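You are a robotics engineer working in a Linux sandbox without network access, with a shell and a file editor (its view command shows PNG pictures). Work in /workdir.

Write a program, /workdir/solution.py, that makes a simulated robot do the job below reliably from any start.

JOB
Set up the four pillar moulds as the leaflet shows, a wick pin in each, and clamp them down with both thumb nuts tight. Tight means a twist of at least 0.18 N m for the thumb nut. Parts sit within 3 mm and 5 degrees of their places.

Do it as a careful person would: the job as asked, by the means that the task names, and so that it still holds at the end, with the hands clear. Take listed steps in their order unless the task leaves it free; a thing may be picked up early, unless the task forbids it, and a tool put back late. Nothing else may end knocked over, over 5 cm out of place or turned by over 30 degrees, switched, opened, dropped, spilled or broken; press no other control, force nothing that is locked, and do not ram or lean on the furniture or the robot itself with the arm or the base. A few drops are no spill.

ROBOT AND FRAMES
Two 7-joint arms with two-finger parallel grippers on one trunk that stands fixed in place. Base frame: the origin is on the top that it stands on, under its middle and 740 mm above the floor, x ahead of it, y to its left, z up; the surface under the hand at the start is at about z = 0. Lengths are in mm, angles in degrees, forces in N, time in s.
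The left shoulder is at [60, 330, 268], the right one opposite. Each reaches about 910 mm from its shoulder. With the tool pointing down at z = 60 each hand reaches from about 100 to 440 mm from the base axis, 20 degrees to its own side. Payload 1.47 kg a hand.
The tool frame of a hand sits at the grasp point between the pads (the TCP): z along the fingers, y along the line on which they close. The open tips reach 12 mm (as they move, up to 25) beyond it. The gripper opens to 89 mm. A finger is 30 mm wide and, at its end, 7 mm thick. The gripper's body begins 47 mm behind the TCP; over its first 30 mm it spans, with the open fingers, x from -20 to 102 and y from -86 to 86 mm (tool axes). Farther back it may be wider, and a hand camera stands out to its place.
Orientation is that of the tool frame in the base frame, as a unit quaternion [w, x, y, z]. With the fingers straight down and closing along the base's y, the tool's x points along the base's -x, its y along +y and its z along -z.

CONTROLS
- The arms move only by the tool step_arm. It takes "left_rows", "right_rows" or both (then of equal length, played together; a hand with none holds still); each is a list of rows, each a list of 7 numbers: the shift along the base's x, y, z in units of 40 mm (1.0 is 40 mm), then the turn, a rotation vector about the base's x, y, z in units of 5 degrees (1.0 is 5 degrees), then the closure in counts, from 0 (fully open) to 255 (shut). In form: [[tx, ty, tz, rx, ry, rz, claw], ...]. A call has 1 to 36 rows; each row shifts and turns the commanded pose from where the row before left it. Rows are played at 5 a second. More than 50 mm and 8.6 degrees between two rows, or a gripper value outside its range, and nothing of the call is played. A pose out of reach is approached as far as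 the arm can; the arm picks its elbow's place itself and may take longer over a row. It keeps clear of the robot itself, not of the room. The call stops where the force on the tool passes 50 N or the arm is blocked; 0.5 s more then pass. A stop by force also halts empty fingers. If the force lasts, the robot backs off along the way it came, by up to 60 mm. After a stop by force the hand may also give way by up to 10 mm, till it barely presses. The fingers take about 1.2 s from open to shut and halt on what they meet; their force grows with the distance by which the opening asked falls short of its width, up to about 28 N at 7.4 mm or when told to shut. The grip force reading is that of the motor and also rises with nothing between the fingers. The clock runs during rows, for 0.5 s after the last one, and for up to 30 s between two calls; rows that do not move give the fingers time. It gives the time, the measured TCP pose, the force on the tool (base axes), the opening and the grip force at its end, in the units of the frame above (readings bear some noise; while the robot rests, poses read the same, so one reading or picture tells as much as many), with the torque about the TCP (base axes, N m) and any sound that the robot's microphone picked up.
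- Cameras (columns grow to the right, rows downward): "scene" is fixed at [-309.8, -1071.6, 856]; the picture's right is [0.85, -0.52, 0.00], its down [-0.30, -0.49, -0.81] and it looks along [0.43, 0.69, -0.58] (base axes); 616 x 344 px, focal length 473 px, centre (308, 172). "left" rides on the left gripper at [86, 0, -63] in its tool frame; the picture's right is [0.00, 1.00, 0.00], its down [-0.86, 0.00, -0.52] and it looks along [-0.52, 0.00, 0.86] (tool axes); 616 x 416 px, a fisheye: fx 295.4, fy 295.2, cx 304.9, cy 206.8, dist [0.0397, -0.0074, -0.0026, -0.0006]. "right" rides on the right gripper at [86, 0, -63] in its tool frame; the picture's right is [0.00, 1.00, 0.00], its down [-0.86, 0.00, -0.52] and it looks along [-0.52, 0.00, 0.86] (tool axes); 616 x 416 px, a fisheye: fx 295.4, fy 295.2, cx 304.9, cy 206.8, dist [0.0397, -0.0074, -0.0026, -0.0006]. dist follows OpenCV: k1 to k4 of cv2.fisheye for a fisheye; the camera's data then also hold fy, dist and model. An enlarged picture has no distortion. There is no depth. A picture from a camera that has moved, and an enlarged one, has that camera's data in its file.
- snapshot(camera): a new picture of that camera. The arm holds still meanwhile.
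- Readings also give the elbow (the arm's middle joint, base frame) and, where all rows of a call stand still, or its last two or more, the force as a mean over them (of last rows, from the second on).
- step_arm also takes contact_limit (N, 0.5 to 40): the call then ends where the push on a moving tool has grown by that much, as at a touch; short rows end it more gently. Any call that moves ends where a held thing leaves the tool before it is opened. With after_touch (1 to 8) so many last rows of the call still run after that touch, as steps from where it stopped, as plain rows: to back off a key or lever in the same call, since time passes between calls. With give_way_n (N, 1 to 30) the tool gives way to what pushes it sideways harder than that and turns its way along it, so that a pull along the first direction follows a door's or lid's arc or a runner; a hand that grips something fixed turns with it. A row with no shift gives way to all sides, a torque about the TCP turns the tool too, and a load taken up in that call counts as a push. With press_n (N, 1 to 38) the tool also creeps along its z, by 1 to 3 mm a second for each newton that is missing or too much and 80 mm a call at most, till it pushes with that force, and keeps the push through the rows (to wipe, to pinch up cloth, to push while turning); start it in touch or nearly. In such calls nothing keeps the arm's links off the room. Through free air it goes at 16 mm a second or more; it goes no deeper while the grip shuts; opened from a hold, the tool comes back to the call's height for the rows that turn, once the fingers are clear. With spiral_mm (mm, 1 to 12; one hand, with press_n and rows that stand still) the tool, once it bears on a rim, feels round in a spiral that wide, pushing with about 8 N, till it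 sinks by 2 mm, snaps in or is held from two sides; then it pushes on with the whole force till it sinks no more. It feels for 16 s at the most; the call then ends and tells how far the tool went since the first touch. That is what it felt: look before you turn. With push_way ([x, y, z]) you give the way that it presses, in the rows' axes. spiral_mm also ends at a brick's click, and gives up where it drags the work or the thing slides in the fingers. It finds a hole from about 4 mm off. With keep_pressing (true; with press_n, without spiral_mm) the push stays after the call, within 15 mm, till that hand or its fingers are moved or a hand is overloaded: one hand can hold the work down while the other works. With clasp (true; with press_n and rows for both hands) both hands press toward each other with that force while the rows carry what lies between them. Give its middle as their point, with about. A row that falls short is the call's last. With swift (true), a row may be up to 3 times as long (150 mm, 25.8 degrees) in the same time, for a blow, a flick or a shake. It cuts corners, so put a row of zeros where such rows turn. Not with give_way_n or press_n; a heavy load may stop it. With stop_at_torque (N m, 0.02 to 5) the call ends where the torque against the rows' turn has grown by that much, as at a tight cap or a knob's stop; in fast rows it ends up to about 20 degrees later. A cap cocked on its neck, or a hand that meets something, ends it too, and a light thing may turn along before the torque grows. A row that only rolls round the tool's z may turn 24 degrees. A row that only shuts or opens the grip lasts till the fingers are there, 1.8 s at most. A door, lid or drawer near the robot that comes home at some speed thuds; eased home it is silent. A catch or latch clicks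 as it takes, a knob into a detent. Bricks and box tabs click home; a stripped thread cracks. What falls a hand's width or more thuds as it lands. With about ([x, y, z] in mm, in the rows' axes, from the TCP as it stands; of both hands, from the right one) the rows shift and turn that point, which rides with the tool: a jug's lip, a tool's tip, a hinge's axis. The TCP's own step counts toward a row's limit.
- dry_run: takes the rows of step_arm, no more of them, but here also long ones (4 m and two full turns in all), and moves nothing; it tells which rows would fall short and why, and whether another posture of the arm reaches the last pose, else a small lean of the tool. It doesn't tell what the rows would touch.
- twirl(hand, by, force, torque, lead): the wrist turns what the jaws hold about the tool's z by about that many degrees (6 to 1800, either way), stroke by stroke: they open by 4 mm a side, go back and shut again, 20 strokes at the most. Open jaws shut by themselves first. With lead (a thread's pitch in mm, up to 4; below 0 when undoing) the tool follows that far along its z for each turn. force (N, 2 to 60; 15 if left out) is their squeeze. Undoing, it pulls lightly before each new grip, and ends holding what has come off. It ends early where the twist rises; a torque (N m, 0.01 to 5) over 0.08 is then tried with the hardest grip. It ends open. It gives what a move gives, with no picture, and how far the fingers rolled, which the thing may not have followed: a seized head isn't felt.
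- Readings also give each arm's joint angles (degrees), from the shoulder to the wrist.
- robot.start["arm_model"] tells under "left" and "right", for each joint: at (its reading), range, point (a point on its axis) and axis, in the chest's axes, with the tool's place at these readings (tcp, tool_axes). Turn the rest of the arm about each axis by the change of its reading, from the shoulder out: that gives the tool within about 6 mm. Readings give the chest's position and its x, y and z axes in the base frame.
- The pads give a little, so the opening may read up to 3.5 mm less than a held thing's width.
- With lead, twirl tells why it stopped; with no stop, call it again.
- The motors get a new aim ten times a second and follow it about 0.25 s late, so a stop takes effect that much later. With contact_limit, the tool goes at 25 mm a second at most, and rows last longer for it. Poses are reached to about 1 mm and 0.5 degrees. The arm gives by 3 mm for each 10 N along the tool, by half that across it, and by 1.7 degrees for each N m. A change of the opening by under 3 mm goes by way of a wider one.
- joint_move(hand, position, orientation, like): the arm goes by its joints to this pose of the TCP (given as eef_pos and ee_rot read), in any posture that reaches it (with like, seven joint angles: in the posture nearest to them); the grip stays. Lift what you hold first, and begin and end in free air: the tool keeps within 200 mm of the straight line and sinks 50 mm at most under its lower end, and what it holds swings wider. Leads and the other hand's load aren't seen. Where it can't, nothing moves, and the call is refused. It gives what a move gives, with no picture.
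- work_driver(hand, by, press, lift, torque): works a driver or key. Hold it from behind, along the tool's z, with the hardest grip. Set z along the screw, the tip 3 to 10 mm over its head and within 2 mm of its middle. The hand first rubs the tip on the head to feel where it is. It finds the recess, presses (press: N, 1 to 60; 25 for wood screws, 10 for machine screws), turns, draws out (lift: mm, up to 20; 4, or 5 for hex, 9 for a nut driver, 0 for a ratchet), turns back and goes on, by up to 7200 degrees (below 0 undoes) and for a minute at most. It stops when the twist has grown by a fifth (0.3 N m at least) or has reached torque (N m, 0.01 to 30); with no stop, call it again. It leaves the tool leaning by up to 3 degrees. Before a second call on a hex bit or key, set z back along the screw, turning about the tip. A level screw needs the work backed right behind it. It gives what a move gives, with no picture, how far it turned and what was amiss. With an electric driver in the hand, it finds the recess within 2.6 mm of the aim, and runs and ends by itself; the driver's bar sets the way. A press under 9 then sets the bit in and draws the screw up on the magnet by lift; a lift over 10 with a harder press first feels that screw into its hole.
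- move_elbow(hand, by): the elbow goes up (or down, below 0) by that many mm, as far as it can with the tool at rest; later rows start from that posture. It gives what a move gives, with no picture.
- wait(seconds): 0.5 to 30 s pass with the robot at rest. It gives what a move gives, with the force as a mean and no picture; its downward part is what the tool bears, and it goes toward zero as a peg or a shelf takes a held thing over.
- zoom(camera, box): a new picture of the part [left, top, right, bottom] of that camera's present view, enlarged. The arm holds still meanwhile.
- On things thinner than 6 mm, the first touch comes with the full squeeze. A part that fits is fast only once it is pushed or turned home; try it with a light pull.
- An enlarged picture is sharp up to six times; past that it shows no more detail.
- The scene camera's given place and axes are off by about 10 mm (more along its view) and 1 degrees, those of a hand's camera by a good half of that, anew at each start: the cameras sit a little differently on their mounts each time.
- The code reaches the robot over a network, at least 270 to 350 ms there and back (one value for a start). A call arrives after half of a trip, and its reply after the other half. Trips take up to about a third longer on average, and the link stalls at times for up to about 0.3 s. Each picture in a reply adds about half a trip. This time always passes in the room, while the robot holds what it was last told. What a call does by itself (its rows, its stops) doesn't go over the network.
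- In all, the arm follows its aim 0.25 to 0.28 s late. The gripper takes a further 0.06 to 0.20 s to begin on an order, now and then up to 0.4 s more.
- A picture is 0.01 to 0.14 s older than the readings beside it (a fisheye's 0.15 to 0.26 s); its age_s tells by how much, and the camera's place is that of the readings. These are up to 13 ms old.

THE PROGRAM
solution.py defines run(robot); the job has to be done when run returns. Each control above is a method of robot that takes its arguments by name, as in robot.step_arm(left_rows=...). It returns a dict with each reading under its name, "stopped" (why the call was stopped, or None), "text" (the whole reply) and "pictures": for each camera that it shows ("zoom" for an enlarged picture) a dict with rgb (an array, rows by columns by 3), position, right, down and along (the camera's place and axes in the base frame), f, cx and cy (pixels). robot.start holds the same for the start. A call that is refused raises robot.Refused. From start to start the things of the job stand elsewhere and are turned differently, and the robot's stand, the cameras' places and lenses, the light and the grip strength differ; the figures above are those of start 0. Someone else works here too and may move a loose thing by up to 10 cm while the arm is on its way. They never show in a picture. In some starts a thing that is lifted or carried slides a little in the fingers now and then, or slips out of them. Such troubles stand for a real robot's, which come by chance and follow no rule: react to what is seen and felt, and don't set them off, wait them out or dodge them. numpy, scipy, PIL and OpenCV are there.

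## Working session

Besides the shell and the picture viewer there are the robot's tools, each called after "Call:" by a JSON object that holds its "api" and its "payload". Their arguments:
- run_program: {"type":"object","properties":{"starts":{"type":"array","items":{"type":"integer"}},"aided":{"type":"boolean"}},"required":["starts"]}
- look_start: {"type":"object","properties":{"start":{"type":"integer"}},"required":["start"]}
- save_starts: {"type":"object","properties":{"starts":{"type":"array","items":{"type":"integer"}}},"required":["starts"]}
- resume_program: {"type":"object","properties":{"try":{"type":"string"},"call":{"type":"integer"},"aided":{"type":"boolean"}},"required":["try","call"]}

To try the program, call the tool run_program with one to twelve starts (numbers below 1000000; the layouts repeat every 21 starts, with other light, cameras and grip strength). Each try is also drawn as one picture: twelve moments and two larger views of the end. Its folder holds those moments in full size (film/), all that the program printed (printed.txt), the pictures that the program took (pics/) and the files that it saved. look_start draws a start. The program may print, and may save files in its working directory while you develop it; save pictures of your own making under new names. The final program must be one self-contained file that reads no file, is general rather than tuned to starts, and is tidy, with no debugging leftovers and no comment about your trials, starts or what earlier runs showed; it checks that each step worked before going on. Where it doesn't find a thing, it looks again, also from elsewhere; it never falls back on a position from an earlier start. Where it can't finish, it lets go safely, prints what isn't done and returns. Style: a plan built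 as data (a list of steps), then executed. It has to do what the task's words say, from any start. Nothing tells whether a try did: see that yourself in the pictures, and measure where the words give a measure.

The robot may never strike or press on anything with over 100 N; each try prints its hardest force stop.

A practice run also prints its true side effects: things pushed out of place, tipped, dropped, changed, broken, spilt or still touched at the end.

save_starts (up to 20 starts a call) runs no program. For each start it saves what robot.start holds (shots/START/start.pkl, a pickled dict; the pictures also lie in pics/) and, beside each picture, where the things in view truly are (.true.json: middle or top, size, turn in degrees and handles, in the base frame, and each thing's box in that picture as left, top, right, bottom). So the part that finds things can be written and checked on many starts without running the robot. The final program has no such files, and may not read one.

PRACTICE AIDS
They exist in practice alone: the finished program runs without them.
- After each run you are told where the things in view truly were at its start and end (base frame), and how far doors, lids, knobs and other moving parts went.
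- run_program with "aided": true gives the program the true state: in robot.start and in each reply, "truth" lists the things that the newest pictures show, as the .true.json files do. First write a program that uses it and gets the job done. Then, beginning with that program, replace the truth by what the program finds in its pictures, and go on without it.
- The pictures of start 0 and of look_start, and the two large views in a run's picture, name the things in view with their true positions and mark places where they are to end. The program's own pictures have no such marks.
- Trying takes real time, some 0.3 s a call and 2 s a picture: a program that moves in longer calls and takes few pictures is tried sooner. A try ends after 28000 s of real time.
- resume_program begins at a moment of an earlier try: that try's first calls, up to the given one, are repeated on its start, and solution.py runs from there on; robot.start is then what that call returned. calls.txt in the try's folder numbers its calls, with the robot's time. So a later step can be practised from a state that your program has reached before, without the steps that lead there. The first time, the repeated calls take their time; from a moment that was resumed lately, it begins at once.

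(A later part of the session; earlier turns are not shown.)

```bash
cd /workdir; cat src/j_job.py src/k_plan.py; cat dev/lib.py dev/lg.sh dev/ed.py dev/ov.py
```

```text
# ----------------------------------------------------------------- the steps

SUPPORT = {"pin": "foot", "tube": "foot", "cap": "tube"}
TIGHT = 0.28         # N m, well over the 0.18 that count as tight
SEATED = 1.4         # a part that is no higher than this over its seat is home


class Job:
    """The state of the work, and the actions that the plan's steps name."""

    def __init__(self, robot):
        self.scene = Scene()
        self.hands = Hands(robot, self.scene)
        self.filled = {}         # the part in each place, by its kind and that place
        self.vouched = []        # parts that were found again where a review had doubted them
        self.decoys = []         # places where something only looked like a part from afar

    def seat(self, kind, place):
        along = 0 if kind == "bar" else place if kind == "nut" else RECESS_AT[place]
        return self.scene.plate.pose @ Pose([along, 0, SEAT_Z[kind]])

    def loose(self):
        return [part for part in self.scene.parts if part not in self.filled.values() and part is not self.hands.load]

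    def exposed(self):
        """The parts that no other covers."""
        stacks = {place: part for (_, place), part in self.filled.items()}
        return self.loose() + list(stacks.values())

    def move_plate(self, pose):
        change = pose @ self.scene.plate.pose.inverse()
        for part in [self.scene.plate, *self.filled.values()]:
            part.pose = change @ part.pose

    def presence(self, part, views, span=3):
        """How well a part shows where it is thought to be; 1 if these views do not show that place."""
        freedoms = [*FLAT, TURN_Z] if part.kind in ("plate", "bar") or not part.upright else FLAT
        found = fit(part.shape, part.pose, nearest_views(views, part.pose, 3), freedoms, [span, span, 1][:len(freedoms)],
                    self.scene.blocks([part]))
        return found.quality if found.scans and max(scan.share for scan in found.scans) > 0.5 else 1.0

    def review(self, view, target):
        """Make sure that the parts round one that is about to be taken have not been moved."""
        for part in self.loose():
            if part is not target and part not in self.vouched and apart(part.pose.at, target.pose.at) < 180:
                quality = self.presence(part, [view])
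                log("review", part, quality, quiet=quality > 0.5, view=view if quality < 0.5 else None, items=[(part.shape, part.pose)])
                if quality < 0.25:
                    raise Astray(part)

    def look_again(self, lost):
        """Find a part that has gone astray, and any other that is no longer in its place."""
        hands, plate, views, was = self.hands, self.scene.plate, [], lost.pose
        for twist, count in ((0, 4), (35, 16), (-35, 16)):
            views += station_views(hands, twist, was.at, count)
            if self.presence(plate, views) < 0.45 or lost is plate:
                found = Part("plate")
                if not locate([found], views):
                    self.move_plate(found.pose)
            strays = [part for part in self.exposed() if part is not plate and (part is lost or self.presence(part, views) < 0.35)]
            before = {part: part.pose for part in strays}
            free = np.all([np.ones(MAP.shape[:2], bool)] + [np.linalg.norm(MAP - at, axis=2) > 25 for at in self.decoys], axis=0)
            missing = locate(strays, views, [part for part in self.scene.parts if part not in strays], free)
            log("again", lost, [str(part) for part in strays], [str(part) for part in missing])
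            for part in strays:
                if apart(part.pose.at, before[part].at) > 6:
                    self.filled = {key: value for key, value in self.filled.items() if value is not part}
            self.scene.clutter.forget(strays)
            if not any(part in self.loose() for part in missing):
                break
        else:
            raise Stuck(f"the {missing[0]} is nowhere to be seen")
        if apart(lost.pose.at, was.at) < 6:
            if lost in self.vouched:
                self.decoys.append(was.at * [1, 1, 0])
            self.vouched.append(lost)

    def recover(self, trouble):
        """Get the hand free and the picture of the scene right after something went wrong."""
        hands = self.hands
        lost = trouble.part if isinstance(trouble, Astray) else None
        if hands.load and not hands.holds_on():
            lost, hands.load.pose = hands.load, hands.load_pose
            hands.load = None
        elif hands.load is None and hands.arm.claw > 250:
            hands.arm.set_fingers(open_width(lost, 7) if lost else FULL_OPENING)
        hands.rise(190 if hands.load is None else 250)
        if hands.load:
            hands.put_aside()
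        if lost:
            self.look_again(lost)

    # -- fetching

    def fetch(self, kind, colour, seat):
        """Take a loose part of this kind, by a grasp that also suits its seat; gives the tool pose there."""
        hands = self.hands
        parts = [part for part in self.loose() if part.kind == kind and part.colour in (None, colour)]
        busy = hands.arm and hands.arm.side
        if kind == "bar":
            self.study_bar(parts[0])
        for _ in range(2):
            tilts = (0,) if kind == "nut" else [tilt for tilt in TILTS if abs(tilt) <= 20]
            options = [grasps(self.scene, part, seat, tilts, busy) for part in parts if part.upright]
            options = min(filter(None, options), key=lambda options: options[0].cost, default=None)
            grasp = options and options[0].cost < 45 and hands.approach(options)
            if grasp:
                hands.take(grasp, self.review)
                return grasp.drop
            self.shift(parts)
        raise Trouble(f"no grasp brings the {parts[0]} to its place")

    def shift(self, parts):
        """Stand one of these parts on a free spot, where it is easier to take."""
        hands = self.hands
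        options = [grasps(self.scene, part, None, TILTS, hands.arm and hands.arm.side) for part in parts]
        for choice in sorted(filter(None, options), key=lambda options: options[0].cost):
            grasp = hands.approach(choice)
            if grasp:
                hands.take(grasp, self.review)
                return hands.put_aside()
        raise Trouble(f"the fingers cannot get at the {parts[0]}")

    def study_bar(self, bar):
        """Look closely at both ends of the bar from both sides, to tell just how it lies."""
        hands, views = self.hands, []
        middle = bar.pose.apply(UP * bar.height / 2)
        hands.use("left" if middle[1] > 0 else "right")
        for end, side in ((-1, 1), (1, 1), (1, -1), (-1, -1)):
            points = outline(bar, bar.pose)[np.concatenate(bar.hulls())[:, 0] * end > 90]
            yaws = bar.pose.yaw + side * np.array([90, 60, 120, 30, 150])
            views.append(hands.look_at(np.vstack([points + 10, points - 10]), yaws, 140))
        views = [view for view in views if view]
        level = Pose(middle, turn_z(bar.pose.yaw))
        fits = [fit(bar.shape, level @ Pose(UP * (z - middle[2]), turn([roll, pitch, 0])) @ Pose(-7 * UP), views,
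                    ways(level, *"xyzZYX"), [5, 4, 4, 0, 0, 0], self.scene.blocks([bar]))
                for roll in (0, 90) for z, pitch in ((7, 0), (21, 0), (15, 3), (15, -3))]
        found = max(fits, key=lambda found: found.quality)
        for view in views:
            log("study", found.pose.at, found.pose.yaw, found.pose.lean, [round(f.quality, 2) for f in fits], view=view, items=[(bar.shape, found.pose)])
        if found.quality < 0.45:
            raise Astray(bar)
        bar.pose = found.pose

    def study_studs(self):
        """Look closely at the tops of both studs, and take the plate's place from them."""
        hands, tops = self.hands, []
        hands.use("left" if self.scene.of_kind("bar")[0].pose.at[1] > 0 else "right")
        for along in (-STUD_AT, STUD_AT):
            top = self.scene.plate.pose @ Pose([along, 0, STUD_TOP])
            points = top.apply([[10, 10, 0], [-10, -10, 0], [10, -10, -24], [-10, 10, -24]])
            view = hands.look_at(points, tool_yaw(hands.arm.pose) + np.array([0, 45, -45, 90, -90, 180]), 60)
            found = fit(STUD_SHAPE, top, [view] if view else [], FLAT, [4, 4])
            log("stud", found.pose.at - top.at, found.quality, view=view, items=[(STUD_SHAPE, found.pose)])
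            if found.quality < 0.45:
                raise Astray(self.scene.plate)
            tops.append(found.pose.at)
        log("studs apart", apart(*tops))
        self.move_plate(Pose((tops[0] + tops[1]) / 2 * [1, 1, 0], turn_z(heading(tops[1] - tops[0]))))

    # -- setting in

    def find_seat(self, kind, place):
        """The seat's pose, as a picture from over it shows what the part goes into."""
        seat, plate = self.seat(kind, place), self.scene.plate
        if kind == "bar":
            return seat
        support = self.filled.get((SUPPORT.get(kind), place), plate)
        shape, pose = (STUD_SHAPE, seat.shifted(UP * (STUD_TOP - seat.at[2]))) if kind == "nut" else (support.shape, support.pose)
        view = self.hands.look_past_load(Pose([*seat.at[:2], ENTRY_Z[kind]]).apply(36 * np.vstack([np.eye(3), -np.eye(3)]) * [1, 1, 0.5]))
        blocks = [block for block in self.scene.blocks([self.hands.load, support]) if not block.is_under(seat.at)]
        found = fit(shape, pose, [view], FLAT, [3, 3], blocks, guesses=2)
        log("seat", found.pose.at - pose.at, found.quality, found.points, view=view, items=[(shape, found.pose)])
        if found.quality < 0.45:
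            raise Astray(support)
        if support is plate:
            self.move_plate(plate.pose.shifted(found.pose.at - pose.at))
            return self.seat(kind, place)
        support.pose = found.pose
        return Pose([*support.pose.at[:2], seat.at[2]], seat.axes)

    def bring(self, kind, place, drop):
        """Carry the load over its seat and let it down till it touches; gives the seat."""
        hands, arm, seat = self.hands, self.hands.arm, self.seat(kind, place)
        entry = ENTRY_Z[kind] - SEAT_Z[kind]
        stack = max([ENTRY_Z[kind]] + [block.top for block in self.scene.blocks([hands.load]) if block.is_under(seat.at)])
        hover = hands.tool_for(seat, drop).shifted(UP * (stack + 30 - seat.at[2]))
        if apart(arm.pose.at, hover.at) < 12:
            arm.move(arm.pose.shifted(UP * (hover.at[2] - arm.pose.at[2])), hover, stride=15)
        else:
            hands.travel(hover)
        hands.measure_load()
        seat = self.find_seat(kind, place)
        seated = hands.tool_for(seat, drop)
        if not rated(self.scene, hands.load, arm.side, [seated.shifted(UP)], 3, seat.at):
            raise Trouble(f"the {hands.load} has slid too far in the fingers")
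        ready = seated.shifted(UP * (entry + 4))
        arm.move(Pose([*ready.at[:2], arm.pose.at[2] - 3], ready.axes), ready, stride=25)
        arm.settle(ready)
        log("ready", arm.pose.at - ready.at, turn_between(ready.axes, arm.pose.axes))
        arm.feel(seated.shifted(-UP * 6), 5, 2.5)
        log("touch", arm.pose.at - seated.at, arm.reading("ft_force"))
        return seat

    def push_home(self, seat, search):
        """Tell whether the load is on its seat, after a light push and, if allowed, a search by touch."""
        hands, arm, kind = self.hands, self.hands.arm, self.hands.load.kind

        def gap():
            return hands.load_pose.at[2] - seat.at[2]

        if gap() > SEATED:
            arm.still(4, press_n=8, push_way=[0, 0, -1])
            log("press", gap(), arm.reading("ft_force"))
        if gap() > SEATED:
            hands.measure_load()
        if gap() > ENTRY_Z[kind] - SEAT_Z[kind] - 1.5 and search:
            arm.still(2, press_n=10, spiral_mm=3, push_way=[0, 0, -1])
            log("spiral", gap(), arm.reading("ft_force"), self.hands.link.readings["stopped"])
        if not hands.holds_on():
            raise Astray(hands.load)
        return -3 < gap() <= SEATED

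    def confirm(self, part, seat):
        """See that a part which was let go stands on its seat."""
        hands, points = self.hands, outline(part, seat)
        for angle in (None, 70, -140):
            if part.kind == "bar":
                view = hands.look_at(points[::1], [seat.yaw + 90, seat.yaw - 90], 110 + (angle or 0) / 3) and hands.arm.snapshot()
            else:
                view = hands.arm.zoom(points) if angle is None else hands.look_at(points, [tool_yaw(hands.arm.pose) + angle])
            blocks = [block for block in self.scene.blocks([part]) if not block.is_under(seat.at)]
            found = fit(part.shape, part.pose, [view] if view else [], [*FLAT, SHIFT_Z, TURN_X, TURN_Y], [2, 2, 3, 0, 0], blocks, 4)
            log("check", found.pose.at - seat.at, found.pose.lean, found.quality, view=view, items=[(part.shape, found.pose)])
            if found.quality > 0.55 and np.linalg.norm((found.pose.at - seat.at) * [1, 1, 0.8]) < 3 and found.pose.lean < 4:
                part.pose = fit(part.shape, seat, [view], FLAT, [1.5, 1.5], blocks).pose if part.kind != "bar" else seat
                return
        if found.quality < 0.7:
            raise Astray(part)
        part.pose = found.pose
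        raise Trouble(f"the {part} is not on its seat")

    def insert(self, kind, place):
        """Fetch a part and put it on its seat, where the hand still holds it; gives the part and the seat."""
        drop = self.fetch(kind, place, self.seat(kind, place))
        part = self.hands.load
        for attempt in range(4):
            seat = self.bring(kind, place, drop)
            if self.push_home(seat, attempt > 0):
                return part, Pose(seat.at, turn_z(self.hands.load_pose.yaw))
        raise Trouble(f"the {part} would not go in")

    def set_in(self, kind, place):
        """Put a part of this kind in its place."""
        if kind == "bar":
            self.study_studs()
        part, seat = self.insert(kind, place)
        self.hands.let_go()
        self.confirm(part, seat)
        self.filled[kind, place] = part

    # -- the nuts

    def gauge(self, nut):
        """How far a nut under the open fingers stands over the bar."""
        view = self.hands.arm.zoom(np.vstack([outline(nut, nut.pose.shifted(UP * rise)) for rise in (-4, 4)]))
        found = fit(nut.shape, nut.pose, [view], [SHIFT_Z], [7], guesses=3)
        log("gauge", found.pose.at[2], found.quality, view=view, items=[(nut.shape, found.pose)])
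        if found.quality < 0.4:
            raise Astray(nut)
        nut.pose = found.pose
        return nut.pose.at[2] - CLAMPED_Z

    def turn_nut(self, nut, degrees, **options):
        """Put the fingers round a nut on its stud and turn it; tells whether the twist rose, and how far it has yet to go."""
        hands = self.hands
        if not hands.arm or apart(hands.arm.pose.at, nut.pose.at) > 4:
            options_at_hand = grasps(self.scene, nut, None, (0,), hands.arm and hands.arm.side)
            if not options_at_hand or not hands.approach(options_at_hand):
                raise Trouble("the fingers cannot get at the nut")
            self.gauge(nut)
        arm = hands.arm
        grip = grip_pose(nut, nut.pose.at, nut.pose.at[2] + GRIP_Z["nut"], tool_yaw(arm.pose), 0)
        arm.feel(grip, 6)
        arm.settle(grip, 0.6)
        stopped = arm.twirl(degrees, **options) or ""
        return "twist" in stopped, self.gauge(nut)

    def screw_on(self, kind, place):
        """Put a nut on its stud and start it on the thread."""
        nut, seat = self.insert(kind, place)
        nut.pose, self.hands.load = seat, None
        self.filled[kind, place] = nut
        self.hands.arm.twirl(540)
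        self.gauge(nut)

    def run_down(self, kind, place):
        """Screw a nut down till it all but meets the bar; alone, it would lever the other end up."""
        nut = self.filled[kind, place]
        gap = nut.pose.at[2] - CLAMPED_Z
        for _ in range(8):
            if gap < 1.0:
                return
            bound, gap = self.turn_nut(nut, min(900, 360 * (gap - 0.5) / PITCH))
            if bound and gap > 2.5:
                _, gap = self.turn_nut(nut, -400)
            elif bound:
                return
        raise Trouble("the nut does not run down its thread")

    def tighten(self, kind, place):
        for _ in range(3):
            bound, gap = self.turn_nut(self.filled[kind, place], 720, torque=TIGHT)
            if bound and gap < 2:
                return
        raise Trouble("the nut does not come tight")


# ------------------------------------------------------------------ the plan

@dataclass(eq=False)
class Step:
    action: object       # the method of Job that does it
    kind: str
    place: object = None
    done: bool = False

    def __str__(self):
        where = {-STUD_AT: " at the red end", STUD_AT: " at the blue end", None: ""}.get(self.place, f" of the {self.place} mould")
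        return f"{self.action.__name__.replace('_', ' ')} the {self.kind}{where}"


def make_plan():
    """The leaflet's steps.  The nuts are tightened in turn, and the first once more."""
    return [*(Step(Job.set_in, kind, colour) for kind in ("foot", "pin", "tube", "cap") for colour in COLOURS),
            Step(Job.set_in, "bar"),
            *(Step(action, "nut", stud) for stud in (-STUD_AT, STUD_AT) for action in (Job.screw_on, Job.run_down)),
            *(Step(Job.tighten, "nut", stud) for stud in (STUD_AT, -STUD_AT, STUD_AT))]


ATTEMPTS = 6


def remaining(job, plan):
    """The steps still to do; one whose part is no longer in its place is open again."""
    for step in plan:
        step.done = (step.kind, step.place) in job.filled and (step.done or step.action in (Job.set_in, Job.screw_on))
    return [step for step in plan if not step.done]


def work(job, plan):
    """Do the first open step till none is left."""
    failures = dict.fromkeys(plan, 0)
    trouble = None
    while remaining(job, plan):
        step = remaining(job, plan)[0]
        try:
            if trouble:
                job.recover(trouble)
                trouble = None
            else:
                log("STEP", step, job=job)
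                step.action(job, step.kind, step.place)
                step.done = True
                job.vouched.clear()
        except Trouble as new:
            print(f"{step}: {new}")
            log("TROUBLE", new)
            trouble = new
            failures[step] += 1
            if failures[step] >= ATTEMPTS:
                raise Stuck(f"could not {step}") from new


def run(robot):
    job, plan = Job(robot), make_plan()
    try:
        survey(job.hands)
        work(job, plan)
        job.hands.rise(230)
        job.hands.park()
        print("The moulds are set up and clamped.")
    except (Stuck, Trouble, robot.Refused) as reason:
        print(f"Stopped: {reason}. Not done: {'; '.join(map(str, remaining(job, plan)[:1]))}.")
import glob,sys,os,pickle,time
os.environ.setdefault('OMP_NUM_THREADS','1')
def log(*a,**k): pass
for f in sorted(glob.glob('/workdir/src/*.py')): exec(compile(open(f).read(),f,'exec'))
sys.path.insert(0,'/workdir/dev')
from truth import load
np.set_printoptions(precision=2,suppress=True,linewidth=170)
def overlay(view,items,scale=1):
    im=cv2.resize(view.rgb,None,fx=scale,fy=scale,interpolation=cv2.INTER_CUBIC).copy()
    m=cv2.resize(view.open_pixels,None,fx=scale,fy=scale,interpolation=cv2.INTER_NEAREST)
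    cv2.drawContours(im,cv2.findContours(m,cv2.RETR_LIST,cv2.CHAIN_APPROX_NONE)[0],-1,(0,255,255),1)
    for shape,pose in items:
        P=shape.seen_from(pose.inverse().apply(view.eye.at),np.linalg.norm(view.eye.at-pose.at)<.45*view.focal[0])[0]
        for u,v in (view.project(pose.apply(P))+.5)*scale-.5:
            if 0<=u<im.shape[1] and 0<=v<im.shape[0]: cv2.circle(im,(int(round(u)),int(round(v))),1,(255,0,255),-1)
    return im
def save(ims,cols=3,out='/tmp/t.png'):
    h=max(i.shape[0] for i in ims); w=max(i.shape[1] for i in ims); cols=min(cols,len(ims)); rows=(len(ims)+cols-1)//cols
    W=np.zeros((h*rows,w*cols,3),np.uint8)
    for k,i in enumerate(ims):
        if i.ndim==2: i=np.dstack([i]*3)
        W[k//cols*h:k//cols*h+i.shape[0],k%cols*w:k%cols*w+i.shape[1]]=np.clip(i,0,255)
    cv2.imwrite(out,W[...,::-1])

def getv(run,n):
    d=pickle.load(open(f'/workdir/runs/{run}/v{n:03d}.pkl','rb')); m=Mount(); m.error=d['error']; return View(d,m,d['opening']),[Pose(*p) for p in d['poses']]
def crop(v,items,c,half,scale):
    im=overlay(v,items,scale); u=(v.project(np.array(c,float))*scale).astype(int); h=half*scale
    im=cv2.copyMakeBorder(im,h,h,h,h,0); return im[max(u[1],0):u[1]+2*h,max(u[0],0):u[0]+2*h]
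def survey_views(s):
    d,T=load(s); M={k:Mount() for k in SIDES}
    for k,e in pickle.load(open(f'/workdir/data/mount{s}.pkl','rb')).items(): M[k].error=e
    return [View(v['pic'],M[v['hand']]) for v in d['views']],T
def mosaic(V,z=0):
    L=[from_above(v,v.rgb,z) for v in V]; g=np.stack(np.meshgrid(MAP_X,MAP_Y),-1)
    D=np.array([np.where(seen,np.linalg.norm(g-v.eye.at[:2],axis=2),1e4) for v,(im,seen) in zip(V,L)])
    A=np.array([im for im,_ in L]); k=D.argmin(0)
    return np.take_along_axis(A,k[None,...,None],0)[0]*(D.min(0)<1e4)[...,None].astype(np.uint8)
def survey_parts(s):
    P,L=pickle.load(open(f'/workdir/data/parts{s}.pkl','rb')); return [Part(k,c,Pose(a,x)) for k,c,a,x in P],Pose(*L)
def load_state(run,call):
    S=pickle.load(open(f'/workdir/runs/{run}/s{call:04d}.pkl','rb')); sc=Scene()
    sc.parts=[Part(k,c,Pose(*p)) for k,c,p in S['parts']]; sc.leaflet=Pose(*S['leaflet'])
    c=sc.clutter=Clutter.__new__(Clutter); c.map=MAP[::2,::2]; c.solid=np.unpackbits(S['solid'])[:np.prod(S['shape'])].reshape(S['shape'])>0; c.forget([])
    return sc,S
def height_map(sc):
    h=sc.clutter.solid.sum(0)*12; im=cv2.applyColorMap(np.uint8(np.clip(h,0,255)),cv2.COLORMAP_JET)[...,::-1].copy(); im[h==0]=255
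    for b in sc.blocks()+ROBOT_BLOCKS: im[np.abs(b.beside(sc.clutter.map))<2.5]=0
    return cv2.resize(im,None,fx=2,fy=2,interpolation=cv2.INTER_NEAREST).transpose(1,0,2)[::-1,::-1]
#!/bin/bash
# lg.sh RUN [from-pattern] : compact log
f=/workdir/runs/$1/log.txt
if [ -n "$2" ]; then sed -n "/$2/,\$p" $f; else cat $f; fi | cut -c1-150 | grep -v "^station\|^close" | awk '/^dry/{d++; if(d<=1)print; next}{d=0; print}' | head -${3:-60}
def sub(f,a,b):
    f='/workdir/src/'+f; s=open(f).read(); assert s.count(a)==1,(f,a,s.count(a)); open(f,'w').write(s.replace(a,b))
def between(f,a,b,new):
    f='/workdir/src/'+f; s=open(f).read(); i=s.index(a); j=s.index(b,i+1) if b else len(s); open(f,'w').write(s[:i]+new+s[j:])
import sys,cv2,numpy as np
# ov.py RUN cols n1 n2 ...
r=sys.argv[1]; cols=int(sys.argv[2]); ims=[cv2.imread(f'/workdir/runs/{r}/o{int(n):03d}.jpg') for n in sys.argv[3:]]
sc=1 if len(ims)<=4 else .75
ims=[cv2.resize(i,None,fx=sc,fy=sc,interpolation=cv2.INTER_AREA) for i in ims if i is not None]
h=max(i.shape[0] for i in ims); w=max(i.shape[1] for i in ims); rows=(len(ims)+cols-1)//cols
W=np.zeros((h*rows,w*cols,3),np.uint8)
for k,i in enumerate(ims): W[k//cols*h:k//cols*h+i.shape[0],k%cols*w:k%cols*w+i.shape[1]]=i
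cv2.imwrite('/tmp/t.png',W)
```

```bash
cd /workdir; for s in 42 24 30 1 29 32 35; do echo "== $s"; dev/lg.sh 020_start$s "STEP screw on" 200 | grep -E "^(gauge|twirl|TROUBLE|STEP|seat|touch|short|press|spiral)" | cut -c1-130 | head -34; done
```

```text
== 42
STEP screw on the nut at the red end call 482 t=886
seat [-0.12 -0.19  0.  ] 0.94 45 [113]
touch [0.8  0.49 3.78] [0.3 0.  0.4] 
press 3.38 [-1.7 -5.3  6.8] 
seat [-2.02  0.48  0.  ] 0.86 45 [116]
touch [ 0.69 -0.63  0.66] [-0.9  0.   1.4] 
twirl 540 540.0 None None [345.17  57.19 163.77] 43.7 960.8 
gauge 134.47 0.84 [117]
STEP run down the nut at the red end call 509 t=960
twirl 900 900.0 None None [345.97  56.79 161.98] 43.1 1026.2 
gauge 131.99 0.87 [118]
twirl 534.85 535.0 None None [346.47  56.59 160.57] 41.2 1067.8 
gauge 130.6 0.89 [119]
STEP screw on the nut at the blue end call 517 t=1067
seat [ 1.25 -0.29  0.  ] 0.96 46 [126]
touch [-0.19 -0.11 -0.01] [0.9 0.4 0.3] 
twirl 540 540.0 None None [ 328.38 -242.99  164.36] 43.7 1157.0 
gauge 134.08 0.79 [127]
STEP run down the nut at the blue end call 557 t=1157
twirl 900 900.0 None None [ 328.87 -243.19  161.37] 43.7 1221.6 
gauge 131.69 0.8 [128]
twirl 427.17 427.0 None None [ 328.57 -243.19  160.57] 43.6 1264.8 
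gauge 130.49 0.83 [129]
STEP tighten the nut at the blue end call 568 t=1264
twirl 720 388.0 the twist at the wrist rose to the torque asked for None [ 328.68 -242.69  160.07] 43.1 1307.8 
gauge 129.4 0.85 [130]
STEP tighten the nut at the red end call 574 t=1307
gauge 128.03 0.26 [131]
TROUBLE the nut is not where it was 
STEP tighten the nut at the red end call 593 t=1345
gauge 132.02 0.95 [136]
twirl 720 171.0 the twist at the wrist rose to the torque asked for None [346.3   57.25 162.09] 42.4 1382.9 
gauge 128.72 0.47 [137]
STEP tighten the nut at the blue end call 601 t=1382
== 24
STEP screw on the nut at the red end call 520 t=900
seat [0.12 0.05 0.  ] 1.0 44 [122]
touch [ 0.01  0.37 -0.28] [-0.1 -0.3  0.4] 
twirl 540 540.0 None None [371.21 223.27 164.21] 44.2 965.3 
gauge 134.12 0.84 [123]
STEP run down the nut at the red end call 540 t=965
twirl 900 900.0 None None [371.31 223.17 160.82] 44.2 1031.9 
gauge 132.11 0.76 [124]
twirl 578.21 578.0 None None [371.01 223.16 160.72] 44.2 1073.7 
gauge 129.75 0.67 [125]
STEP screw on the nut at the blue end call 549 t=1073
seat [-0.23  0.17  0.  ] 0.99 44 [132]
touch [ 0.79 -0.23 -0.29] [-0.1 -0.7  0.3] 
twirl 540 540.0 None None [377.5  -76.82 164.12] 43.1 1175.0 
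gauge 134.24 0.43 [133]
STEP run down the nut at the blue end call 583 t=1175
twirl 900 900.0 None None [377.71 -77.22 161.52] 41.1 1237.3 
gauge 131.36 0.45 [134]
twirl 310.44 310.0 None None [377.8  -77.42 161.42] 41.1 1270.4 
gauge 130.39 0.6 [135]
STEP tighten the nut at the blue end call 592 t=1270
twirl 720 472.0 the twist at the wrist rose to the torque asked for None [378.   -77.32 158.22] 41.1 1318.9 
gauge 129.25 0.5 [136]
STEP tighten the nut at the red end call 595 t=1318
gauge 130.68 0.56 [137]
twirl 720 141.0 the twist at the wrist rose to the torque asked for None [371.2  222.88 161.92] 42.9 1347.7 
gauge 130.47 0.86 [138]
STEP tighten the nut at the blue end call 601 t=1347
gauge 130.06 0.89 [139]
twirl 720 1.0 the twist at the wrist rose to the torque asked for None [378.71 -77.32 160.43] 41.2 1368.1 
gauge 129.66 0.64 [140]
== 30
STEP screw on the nut at the red end call 525 t=929
seat [-0.13 -0.39  0.  ] 1.0 44 [122]
touch [ 0.82 -0.16  3.56] [-1.1  1.3  0.5] 
press -0.44 [-0.8  0.1  2.2] 
twirl 540 540.0 None None [340.52 238.84 163.62] 42.5 988.8 
gauge 134.26 0.61 [123]
STEP run down the nut at the red end call 546 t=988
twirl 900 900.0 None None [340.62 238.54 161.42] 41.3 1055.3 
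gauge 132.06 0.64 [124]
twirl 561.73 562.0 None None [340.42 238.63 160.42] 41.3 1096.8 
gauge 130.67 0.83 [125]
STEP screw on the nut at the blue end call 555 t=1096
seat [0.12 0.36 0.  ] 0.99 44 [132]
touch [ 0.13 -0.09 -0.13] [ 0.  -0.3  0.2] 
twirl 540 540.0 None None [312.83 -59.92 164.34] 43.4 1203.4 
gauge 133.74 0.84 [133]
STEP run down the nut at the blue end call 597 t=1203
twirl 900 900.0 None None [312.53 -60.33 161.14] 43.1 1267.8 
gauge 131.4 0.81 [134]
twirl 325.61 326.0 None None [311.93 -60.03 161.44] 41.4 1298.4 
gauge 130.43 0.61 [135]
STEP tighten the nut at the blue end call 605 t=1298
twirl 720 463.0 the twist at the wrist rose to the torque asked for None [312.24 -60.43 158.65] 41.4 1345.5 
gauge 129.44 0.63 [136]
STEP tighten the nut at the red end call 608 t=1345
gauge 130.77 0.89 [137]
twirl 720 154.0 the twist at the wrist rose to the torque asked for None [340.84 238.17 161.16] 42.3 1377.2 
gauge 129.79 0.79 [138]
STEP tighten the nut at the blue end call 617 t=1377
gauge 129.26 0.74 [139]
twirl 720 20.0 the twist at the wrist rose to the torque asked for None [312.36 -60.03 158.76] 43.5 1405.3 
gauge 129.5 0.55 [140]
== 1
STEP screw on the nut at the red end call 563 t=913
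seat [ 0.17 -0.29  0.  ] 0.95 44 [124]
touch [-0.45  0.24 -0.32] [-0.2 -0.5  0.2] 
twirl 540 540.0 None None [409.74 254.1  165.65] 43.9 975.4 
gauge 134.8 0.59 [125]
STEP run down the nut at the red end call 585 t=975
twirl 900 900.0 None None [409.64 254.39 162.65] 43.9 1041.9 
gauge 132.52 0.59 [126]
twirl 726.14 726.0 None None [409.74 254.99 160.45] 43.9 1097.5 
gauge 130.29 0.68 [127]
STEP screw on the nut at the blue end call 597 t=1097
seat [0.21 0.65 0.  ] 0.92 45 [131]
touch [0.05 0.28 0.5 ] [-0.4  0.6 -0.8] 
twirl 540 540.0 None None [374.75 -44.11 165.66] 43.5 1152.8 
gauge 133.28 0.62 [132]
STEP run down the nut at the blue end call 616 t=1152
twirl 900 900.0 None None [372.55 -44.01 159.86] 43.3 1219.1 
gauge 129.14 0.49 [133]
STEP tighten the nut at the blue end call 622 t=1219
gauge 130.75 0.14 [134]
TROUBLE the nut is not where it was 
STEP screw on the nut at the blue end call 643 t=1267
TROUBLE the fingers cannot get at the nut 
STEP screw on the nut at the blue end call 643 t=1267
TROUBLE the fingers cannot get at the nut 
STEP screw on the nut at the blue end call 643 t=1267
TROUBLE the fingers cannot get at the nut 
STEP screw on the nut at the blue end call 643 t=1267
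TROUBLE the fingers cannot get at the nut 
STEP screw on the nut at the blue end call 643 t=1267
TROUBLE the fingers cannot get at the nut 
STEP screw on the nut at the blue end call 643 t=1267
TROUBLE the fingers cannot get at the nut 
== 29
STEP screw on the nut at the red end call 587 t=1115
seat [-0.26  0.01  0.  ] 0.97 44 [137]
touch [ 0.68 -0.26  4.1 ] [0.3 0.7 0.2] 
press 3.8 [0.2 2.5 6.2] 
seat [-0.21 -0.08  0.  ] 0.92 44 [140]
touch [0.24 0.73 3.37] [ 1.8  1.3 -0.4] 
press 0.67 [1.9 2.1 7.8] 
twirl 540 540.0 None None [396.93 136.93 165.16] 42.7 1200.0 
gauge 134.78 0.73 [141]
STEP run down the nut at the red end call 621 t=1200
twirl 900 900.0 None None [397.53 136.63 163.16] 41.1 1266.5 
gauge 132.29 0.81 [142]
twirl 645.48 646.0 None None [397.23 137.23 161.36] 41.1 1323.2 
gauge 130.83 0.51 [143]
STEP screw on the nut at the blue end call 632 t=1323
short [449.94  82.66 307.46] [235.95 252.14 141.82] [175.5 -49.  -91.2  77.  -49.7  97.6  87.9] ); short by 22.0 mm and 1.0 degree
TROUBLE the right arm did not get through (None) 
STEP screw on the nut at the blue end call 637 t=1342
seat [-0.   0.1  0. ] 1.0 44 [147]
touch [-0.42 -0.26  3.53] [0.6 0.4 1.5] 
press 3.13 [-0.5  4.   8.2] 
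seat [-3.6   2.77  0.  ] 0.92 47 [150]
touch [ 0.    0.08 -0.04] [ 0.6 -0.2  0.4] 
twirl 540 540.0 None None [ 93.63 138.94 164.76] 43.3 1428.3 
gauge 134.23 0.61 [151]
STEP run down the nut at the blue end call 681 t=1428
twirl 900 900.0 None None [ 93.72 141.94 162.56] 41.1 1485.8 
gauge 129.34 0.32 [152]
TROUBLE the nut is not where it was 
STEP screw on the nut at the blue end call 706 t=1511
TROUBLE the fingers cannot get at the nut 
STEP screw on the nut at the blue end call 706 t=1511
TROUBLE the fingers cannot get at the nut 
STEP screw on the nut at the blue end call 706 t=1511
== 32
STEP screw on the nut at the red end call 573 t=987
seat [0.02 0.23 0.  ] 0.94 45 [134]
touch [-0.65 -0.28  0.28] [-0.1 -0.6 -0.3] 
twirl 540 540.0 None None [301.85 137.78 165.2 ] 43.8 1063.0 
gauge 134.4 0.75 [135]
STEP run down the nut at the red end call 595 t=1063
twirl 900 900.0 None None [300.14 138.49 162.41] 43.8 1130.1 
gauge 130.31 0.32 [136]
TROUBLE the nut is not where it was 
STEP run down the nut at the red end call 615 t=1153
gauge 130.12 0.21 [141]
TROUBLE the nut is not where it was 
STEP run down the nut at the red end call 633 t=1188
gauge 139.15 0.23 [146]
TROUBLE the nut is not where it was 
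STEP run down the nut at the red end call 651 t=1223
gauge 131.11 0.28 [151]
TROUBLE the nut is not where it was 
STEP run down the nut at the red end call 669 t=1257
gauge 131.34 0.27 [156]
TROUBLE the nut is not where it was 
STEP run down the nut at the red end call 687 t=1292
gauge 129.92 0.35 [161]
TROUBLE the nut is not where it was 
== 35
STEP screw on the nut at the red end call 491 t=903
seat [0.23 0.26 0.  ] 0.97 44 [115]
touch [-0.03 -0.1   0.45] [ 0.  -0.3  0.6] 
twirl 540 540.0 None None [320.11 325.61 164.7 ] 43.2 964.6 
gauge 133.77 0.5 [116]
STEP run down the nut at the red end call 513 t=964
twirl 900 900.0 None None [319.61 325.51 162.2 ] 41.2 1029.4 
gauge 130.03 0.39 [117]
TROUBLE the nut is not where it was 
STEP run down the nut at the red end call 532 t=1032
twirl 900 900.0 None None [319.01 325.51 162.  ] 41.1 1105.7 
gauge 127.68 0.39 [118]
TROUBLE the nut is not where it was 
STEP run down the nut at the red end call 552 t=1108
twirl 900 320.0 it turns too hard, or the strokes slip, at about 0.16 N m None [318.21 325.42 163.1 ] 41.1 1162.2 
gauge 134.78 0.11 [119]
TROUBLE the nut is not where it was 
STEP run down the nut at the red end call 570 t=1190
gauge 135.66 0.18 [124]
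TROUBLE the nut is not where it was 
STEP run down the nut at the red end call 587 t=1227
gauge 125.13 0.26 [129]
TROUBLE the nut is not where it was 
STEP run down the nut at the red end call 604 t=1264
gauge 124.51 0.3 [134]
TROUBLE the nut is not where it was 
```

```bash
cd /workdir; dev/lg.sh 020_start33 "STEP set in the pin" 110; cat runs/020_start33/printed.txt | head -20; ls runs/020_start33 | grep -v "^[ov][0-9]"
```

```text
STEP set in the pin of the red mould call 189 t=362
== pin left 0.17 -120.0 0.0 373.0 
see pin [-0.43  0.56  0.  ] 0.85 [051]
grip 4.9 26.2 [0.42 0.23 0.22] [ 0.2 -0.1 -0.6] 
hold [-0.16 -0.42 -0.3 ] [-0.   -0.14 -0.  ] 0.69 0.69 [052]
seat [ 0.05 -0.41  0.  ] 0.97 91 [053]
ready [ 0.2   0.23 -0.41] [0.02 0.15 0.03] 
touch [-0.1  -0.37  0.39] [-0.2  0.7  1.7] 
check [-0.1  -0.98 -1.64] 0.43 0.97 [054]
STEP set in the pin of the yellow mould call 210 t=402
== pin left 0.28 -220.0 0.0 413.6 
see pin [-0.34  0.53  0.  ] 0.79 [055]
grip 4.9 25.9 [ 0.23 -0.11  0.97] [ 0.5 -0.1 -0.6] 
hold [-0.29 -0.08  0.89] [ 0.   -0.24  0.  ] 0.76 0.81 [056]
seat [-0.14  0.21  0.  ] 0.96 94 [057]
ready [0.93 0.16 0.2 ] [ 0.32 -0.32  0.04] 
touch [0.43 0.36 2.8 ] [ 0.   0.6 -0.7] 
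press 2.3 [ 1.  -0.7  1.7] 
hold [-6.39  0.08  5.85] [-0.   -5.24 -0.  ] 0.58 0.7 [058]
hold [ 0.01 -0.03  0.1 ] [ 0.    0.01 -0.  ] 0.73 0.73 [059]
seat [-0.88  0.63  0.  ] 0.98 121 [060]
ready [ 0.32 -0.45  0.43] [-0.23 -0.27 -0.24] 
touch [-0.08  0.75 -2.97] [-1.  -0.5  1.1] 
check [-0.3   1.   -4.22] 0.59 0.32 [061]
check [ 0.75 -1.28 -2.44] 0.66 0.36 [062]
check [-1.34  0.63 -6.29] 0.65 0.64 [063]
TROUBLE the pin is not where it was 
found pin [756.24 249.67   0.  ] 0.0 0.71 
again pin ['pin'] [] 
STEP set in the pin of the yellow mould call 263 t=498
== pin right 0.41 -60.0 0.0 509.4 
see pin [ 0.62 -0.48  0.  ] 0.96 [068]
grip 4.8 26.8 [ 1.5   1.1  -0.31] [-0.7 -0.1 -0.3] 
hold [-0.15 -0.14 -0.1 ] [ 0.   -0.13  0.  ] 0.82 0.82 [069]
seat [0.5  0.07 0.  ] 0.81 93 [070]
ready [-0.76  0.65 -0.16] [0.4  0.12 0.14] 
touch [-0.56  0.95  9.04] [-0.1 -0.4  2.3] 
press 9.04 [-0.9 -0.6  8. ] 
hold [-12.65   0.07  -1.35] [  0.   -10.78  -0.  ] 0.48 0.74 [071]
hold [-0.82 -0.08  1.23] [ 0.   -0.71 -0.  ] 0.78 0.84 [072]
seat [-0.25  0.32  0.  ] 0.89 121 [073]
ready [-0.23  0.25 -2.02] [ 0.02 -0.21 -0.18] 
touch [0.17 0.95 7.28] [-0.1  0.5  1.7] 
press 6.89 [-0.9 -0.8  7.1] 
hold [-15.01  -0.12  -0.47] [  0.   -11.23  -0.  ] 0.56 0.76 [074]
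spiral 3.01 [-1.2  1.2  7.5] None 
hold [-2.31  0.13 -0.09] [ 0.   -1.81 -0.  ] 0.66 0.76 [075]
seat [ 0.75 -0.91  0.  ] 0.97 102 [076]
ready [0.37 0.43 1.19] [ 0.07  0.03 -0.05] 
touch [ 1.07  0.53 10.09] [ 1.3 -0.3  1. ] 
press 8.59 [ 1.4 -0.3  6.5] 
hold [ 0.5  -0.09 -0.57] [ 0.    0.43 -0.  ] 0.74 0.8 [077]
stopped stopped in row 2 (right hand): it sank and bears again, or is held from two sides; the commanded pose is now the measured one None 
spiral 1.29 [0.3 0.5 1.5] stopped in row 2 (right hand): it sank and bears again, or is held from two sides; the commanded pose is now the measured on
check [ 6.68  0.45 -0.75] 1.85 0.53 [078]
check [9.03 0.71 0.67] 1.17 0.36 [079]
check [8.75 2.24 1.43] 1.28 0.49 [080]
TROUBLE the pin is not where it was 
found pin [756.73 216.07   0.  ] 0.0 0.65 
again pin ['pin'] [] 
STEP set in the pin of the yellow mould call 327 t=622
== pin right 5.42 -110.0 0.0 648.3 
see pin [-0.59  0.12  0.  ] 0.95 [085]
grip 4.8 26.1 [0.77 0.28 0.46] [ 0.5  1.6 -0.4] 
hold [ 5.51  0.17 -3.94] [-0.   4.6  0. ] 0.5 0.64 [086]
seat [ 1.2  -1.73  0.  ] 0.66 96 [087]
ready [ 0.78  1.2  -2.36] [ 0.52 -0.23 -0.01] 
touch [1.08 0.8  7.14] [ 0.  -0.9  2.9] 
press 7.14 [-0.8 -2.5  8. ] 
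hold [14.54 -0.32 -7.56] [ 0.   13.07  0.  ] 0.48 0.77 [088]
hold [ 2.01 -0.08 -3.29] [0.   2.02 0.  ] 0.72 0.81 [089]
seat [-1.46  3.68  0.  ] 0.8 96 [090]
short [401.12 151.69 101.99] [398.34 152.02  93.02] [ 79.4  41.5 -25.7  82.9  -0.2  68.5 -59.3]  [123.3, -108.4, 458.6] right joints allow a turn abou
TROUBLE the right arm did not get through (None) 
hold [-0.55  0.04  0.51] [ 0.   -0.58  0.  ] 0.8 0.81 [091]
STEP set in the pin of the yellow mould call 363 t=696
== pin right 0.18 -80.0 0.0 705.0 
see pin [1.91 0.75 0.  ] 0.84 [092]
grip 4.6 26.0 [-0.11 -0.9   1.77] [-0.2  0.3  0.3] 
hold [-0.11 -0.2  -0.09] [-0.   -0.09 -0.  ] 0.86 0.86 [093]
seat [ 0.26 -0.03  0.  ] 0.83 94 [094]
ready [0.37 0.65 0.04] [0.12 0.19 0.04] 
touch [0.37 0.65 9.04] [-0.5 -0.5  2. ] 
press 8.51 [-2.1 -1.7  9.1] 
hold [-13.69  -0.25  -1.84] [  0.  -11.3  -0. ] 0.51 0.78 [095]
hold [ 0.9   0.33 -0.05] [ 0.    0.76 -0.  ] 0.78 0.78 [096]
seat [ 0.45 -0.51  0.  ] 0.86 124 [097]
short [405.3  147.33 112.91] [401.13 147.28 104.58] [ 82.9  32.6 -37.8 100.4  36.6  54.  -89.3]  [114.9, -144.6, 492.6] right joints allow a turn abou
TROUBLE the right arm did not get through (None) 
hold [-1.08 -0.04 -0.64] [ 0.   -0.91 -0.  ] 0.82 0.82 [098]
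STEP set in the pin of the yellow mould call 396 t=751
== pin right 0.21 -80.0 0.0 760.2 
see pin [-2.08 -0.27  0.  ] 0.65 [099]
grip 4.9 26.6 [-0.94  1.32  0.49] [-0.1  0.1 -0.3] 
hold [-0.95  0.28 -0.53] [-0.   -0.79  0.  ] 0.72 0.72 [100]
seat [-0.35 -0.04  0.  ] 0.8 94 [101]
short [400.56 150.36 112.22] [396.19 149.13 103.79] [ 94.4  37.6 -48.   98.8  32.3  54.9 -82.6] t_elbow: [79.8, -123.8, 479.6] right joints allow a tu
TROUBLE the right arm did not get through (None) 
hold [-4.04  0.02  1.72] [-0.   -3.39  0.  ] 0.5 0.72 [102]
STEP set in the pin of the yellow mould call 421 t=799
== pin right 0.24 -60.0 0.0 809.7 
see pin [1.28 0.38 0.  ] 0.87 [103]
grip 4.9 26.9 [ 1.1   0.92 -0.4 ] [0.  0.5 0.5] 
hold [-0.84 -0.39 -0.74] [-0.   -0.71 -0.  ] 0.8 0.8 [104]
seat [0.02 0.21 0.  ] 0.77 96 [105]
ready [ 0.16  0.31 -0.05] [-0.11 -0.01  0.22] 
touch [-0.64  0.71  2.25] [0.4 0.1 1. ] 
press 1.29 [-1.3 -0.9  8.8] 
check [-0.78  0.63  2.27] 7.77 0.49 [106]
check [-0.08 -0.7   4.14] 7.7 0.62 [107]
set in the pin of the yellow mould: the pin is not where it was
set in the pin of the yellow mould: the pin is not where it was
set in the pin of the yellow mould: the right arm did not get through (None)
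set in the pin of the yellow mould: the right arm did not get through (None)
set in the pin of the yellow mould: the right arm did not get through (None)
set in the pin of the yellow mould: the pin is not on its seat
Stopped: could not set in the pin of the yellow mould. Not done: set in the pin of the yellow mould.
calls.txt
film
film.png
log.txt
pics
printed.txt
s0081.pkl
s0105.pkl
s0136.pkl
s0168.pkl
s0189.pkl
s0210.pkl
s0263.pkl
s0327.pkl
s0363.pkl
s0396.pkl
s0421.pkl
solution.py
```

```bash
cd /workdir; grep -H "^stopped\|^short" runs/020_*/log.txt runs/018_*/log.txt | cut -c1-330 | head -30
```

```text
runs/020_start29/log.txt:stopped stopped in row 21 (left hand): the held thing left the tool; the commanded pose is now the measured one None 
runs/020_start29/log.txt:short [344.71 327.2  182.4 ] [328.92 360.61 141.9 ] [ 29.8 -39.1 -27.4 155.1 -19.4  62.2 -52.5]  [-0.0, -0.0, 268.1] chest axes: [[1.0, 0.0, 0.0], [0.0, 1.0, 0.0], [0.0, 0.0, 1.0]] heard: thud stopped in row 21 (left hand): the held thing left the tool; the commanded pose is now the measured one 
runs/020_start29/log.txt:short [449.94  82.66 307.46] [235.95 252.14 141.82] [175.5 -49.  -91.2  77.  -49.7  97.6  87.9] ); short by 22.0 mm and 1.0 degrees) right joints allow a turn about the tool's z of: [90.0, -260.0] chest position: [-0.0, -0.0, 268.1] chest axes: [[1.0, 0.0, 0.0], [0.0, 1.0, 0.0], [0.0, 0.0, 1.0]] 
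runs/020_start32/log.txt:stopped stopped in row 2 (right hand): it sank and bears again, or is held from two sides; the commanded pose is now the measured one None 
runs/020_start33/log.txt:stopped stopped in row 2 (right hand): it sank and bears again, or is held from two sides; the commanded pose is now the measured one None 
runs/020_start33/log.txt:short [401.12 151.69 101.99] [398.34 152.02  93.02] [ 79.4  41.5 -25.7  82.9  -0.2  68.5 -59.3]  [123.3, -108.4, 458.6] right joints allow a turn about the tool's z of: [260.0, -130.0] chest position: [0.0, 0.1, 268.0] chest axes: [[1.0, 0.0, 0.0002], [0.0, 1.0, 0.0001], [-0.0002, -0.0001, 1.0]] 
runs/020_start33/log.txt:short [405.3  147.33 112.91] [401.13 147.28 104.58] [ 82.9  32.6 -37.8 100.4  36.6  54.  -89.3]  [114.9, -144.6, 492.6] right joints allow a turn about the tool's z of: [280.0, -100.0] chest position: [0.0, 0.1, 268.0] chest axes: [[1.0, 0.0, 0.0002], [0.0, 1.0, 0.0001], [-0.0002, -0.0001, 1.0]] 
runs/020_start33/log.txt:short [400.56 150.36 112.22] [396.19 149.13 103.79] [ 94.4  37.6 -48.   98.8  32.3  54.9 -82.6] t_elbow: [79.8, -123.8, 479.6] right joints allow a turn about the tool's z of: [270.0, -110.0] chest position: [0.0, 0.1, 268.0] chest axes: [[1.0, 0.0, 0.0002], [0.0, 1.0, 0.0], [-0.0002, 0.0, 1.0]] 
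runs/018_start1/log.txt:stopped stopped in row 11 (left hand): the held thing left the tool; the commanded pose is now the measured one None 
```

```bash
cd /workdir; python3 dev/ov.py 020_start33 3 56 57 58 60 61 62
```

```text
(no output)
```

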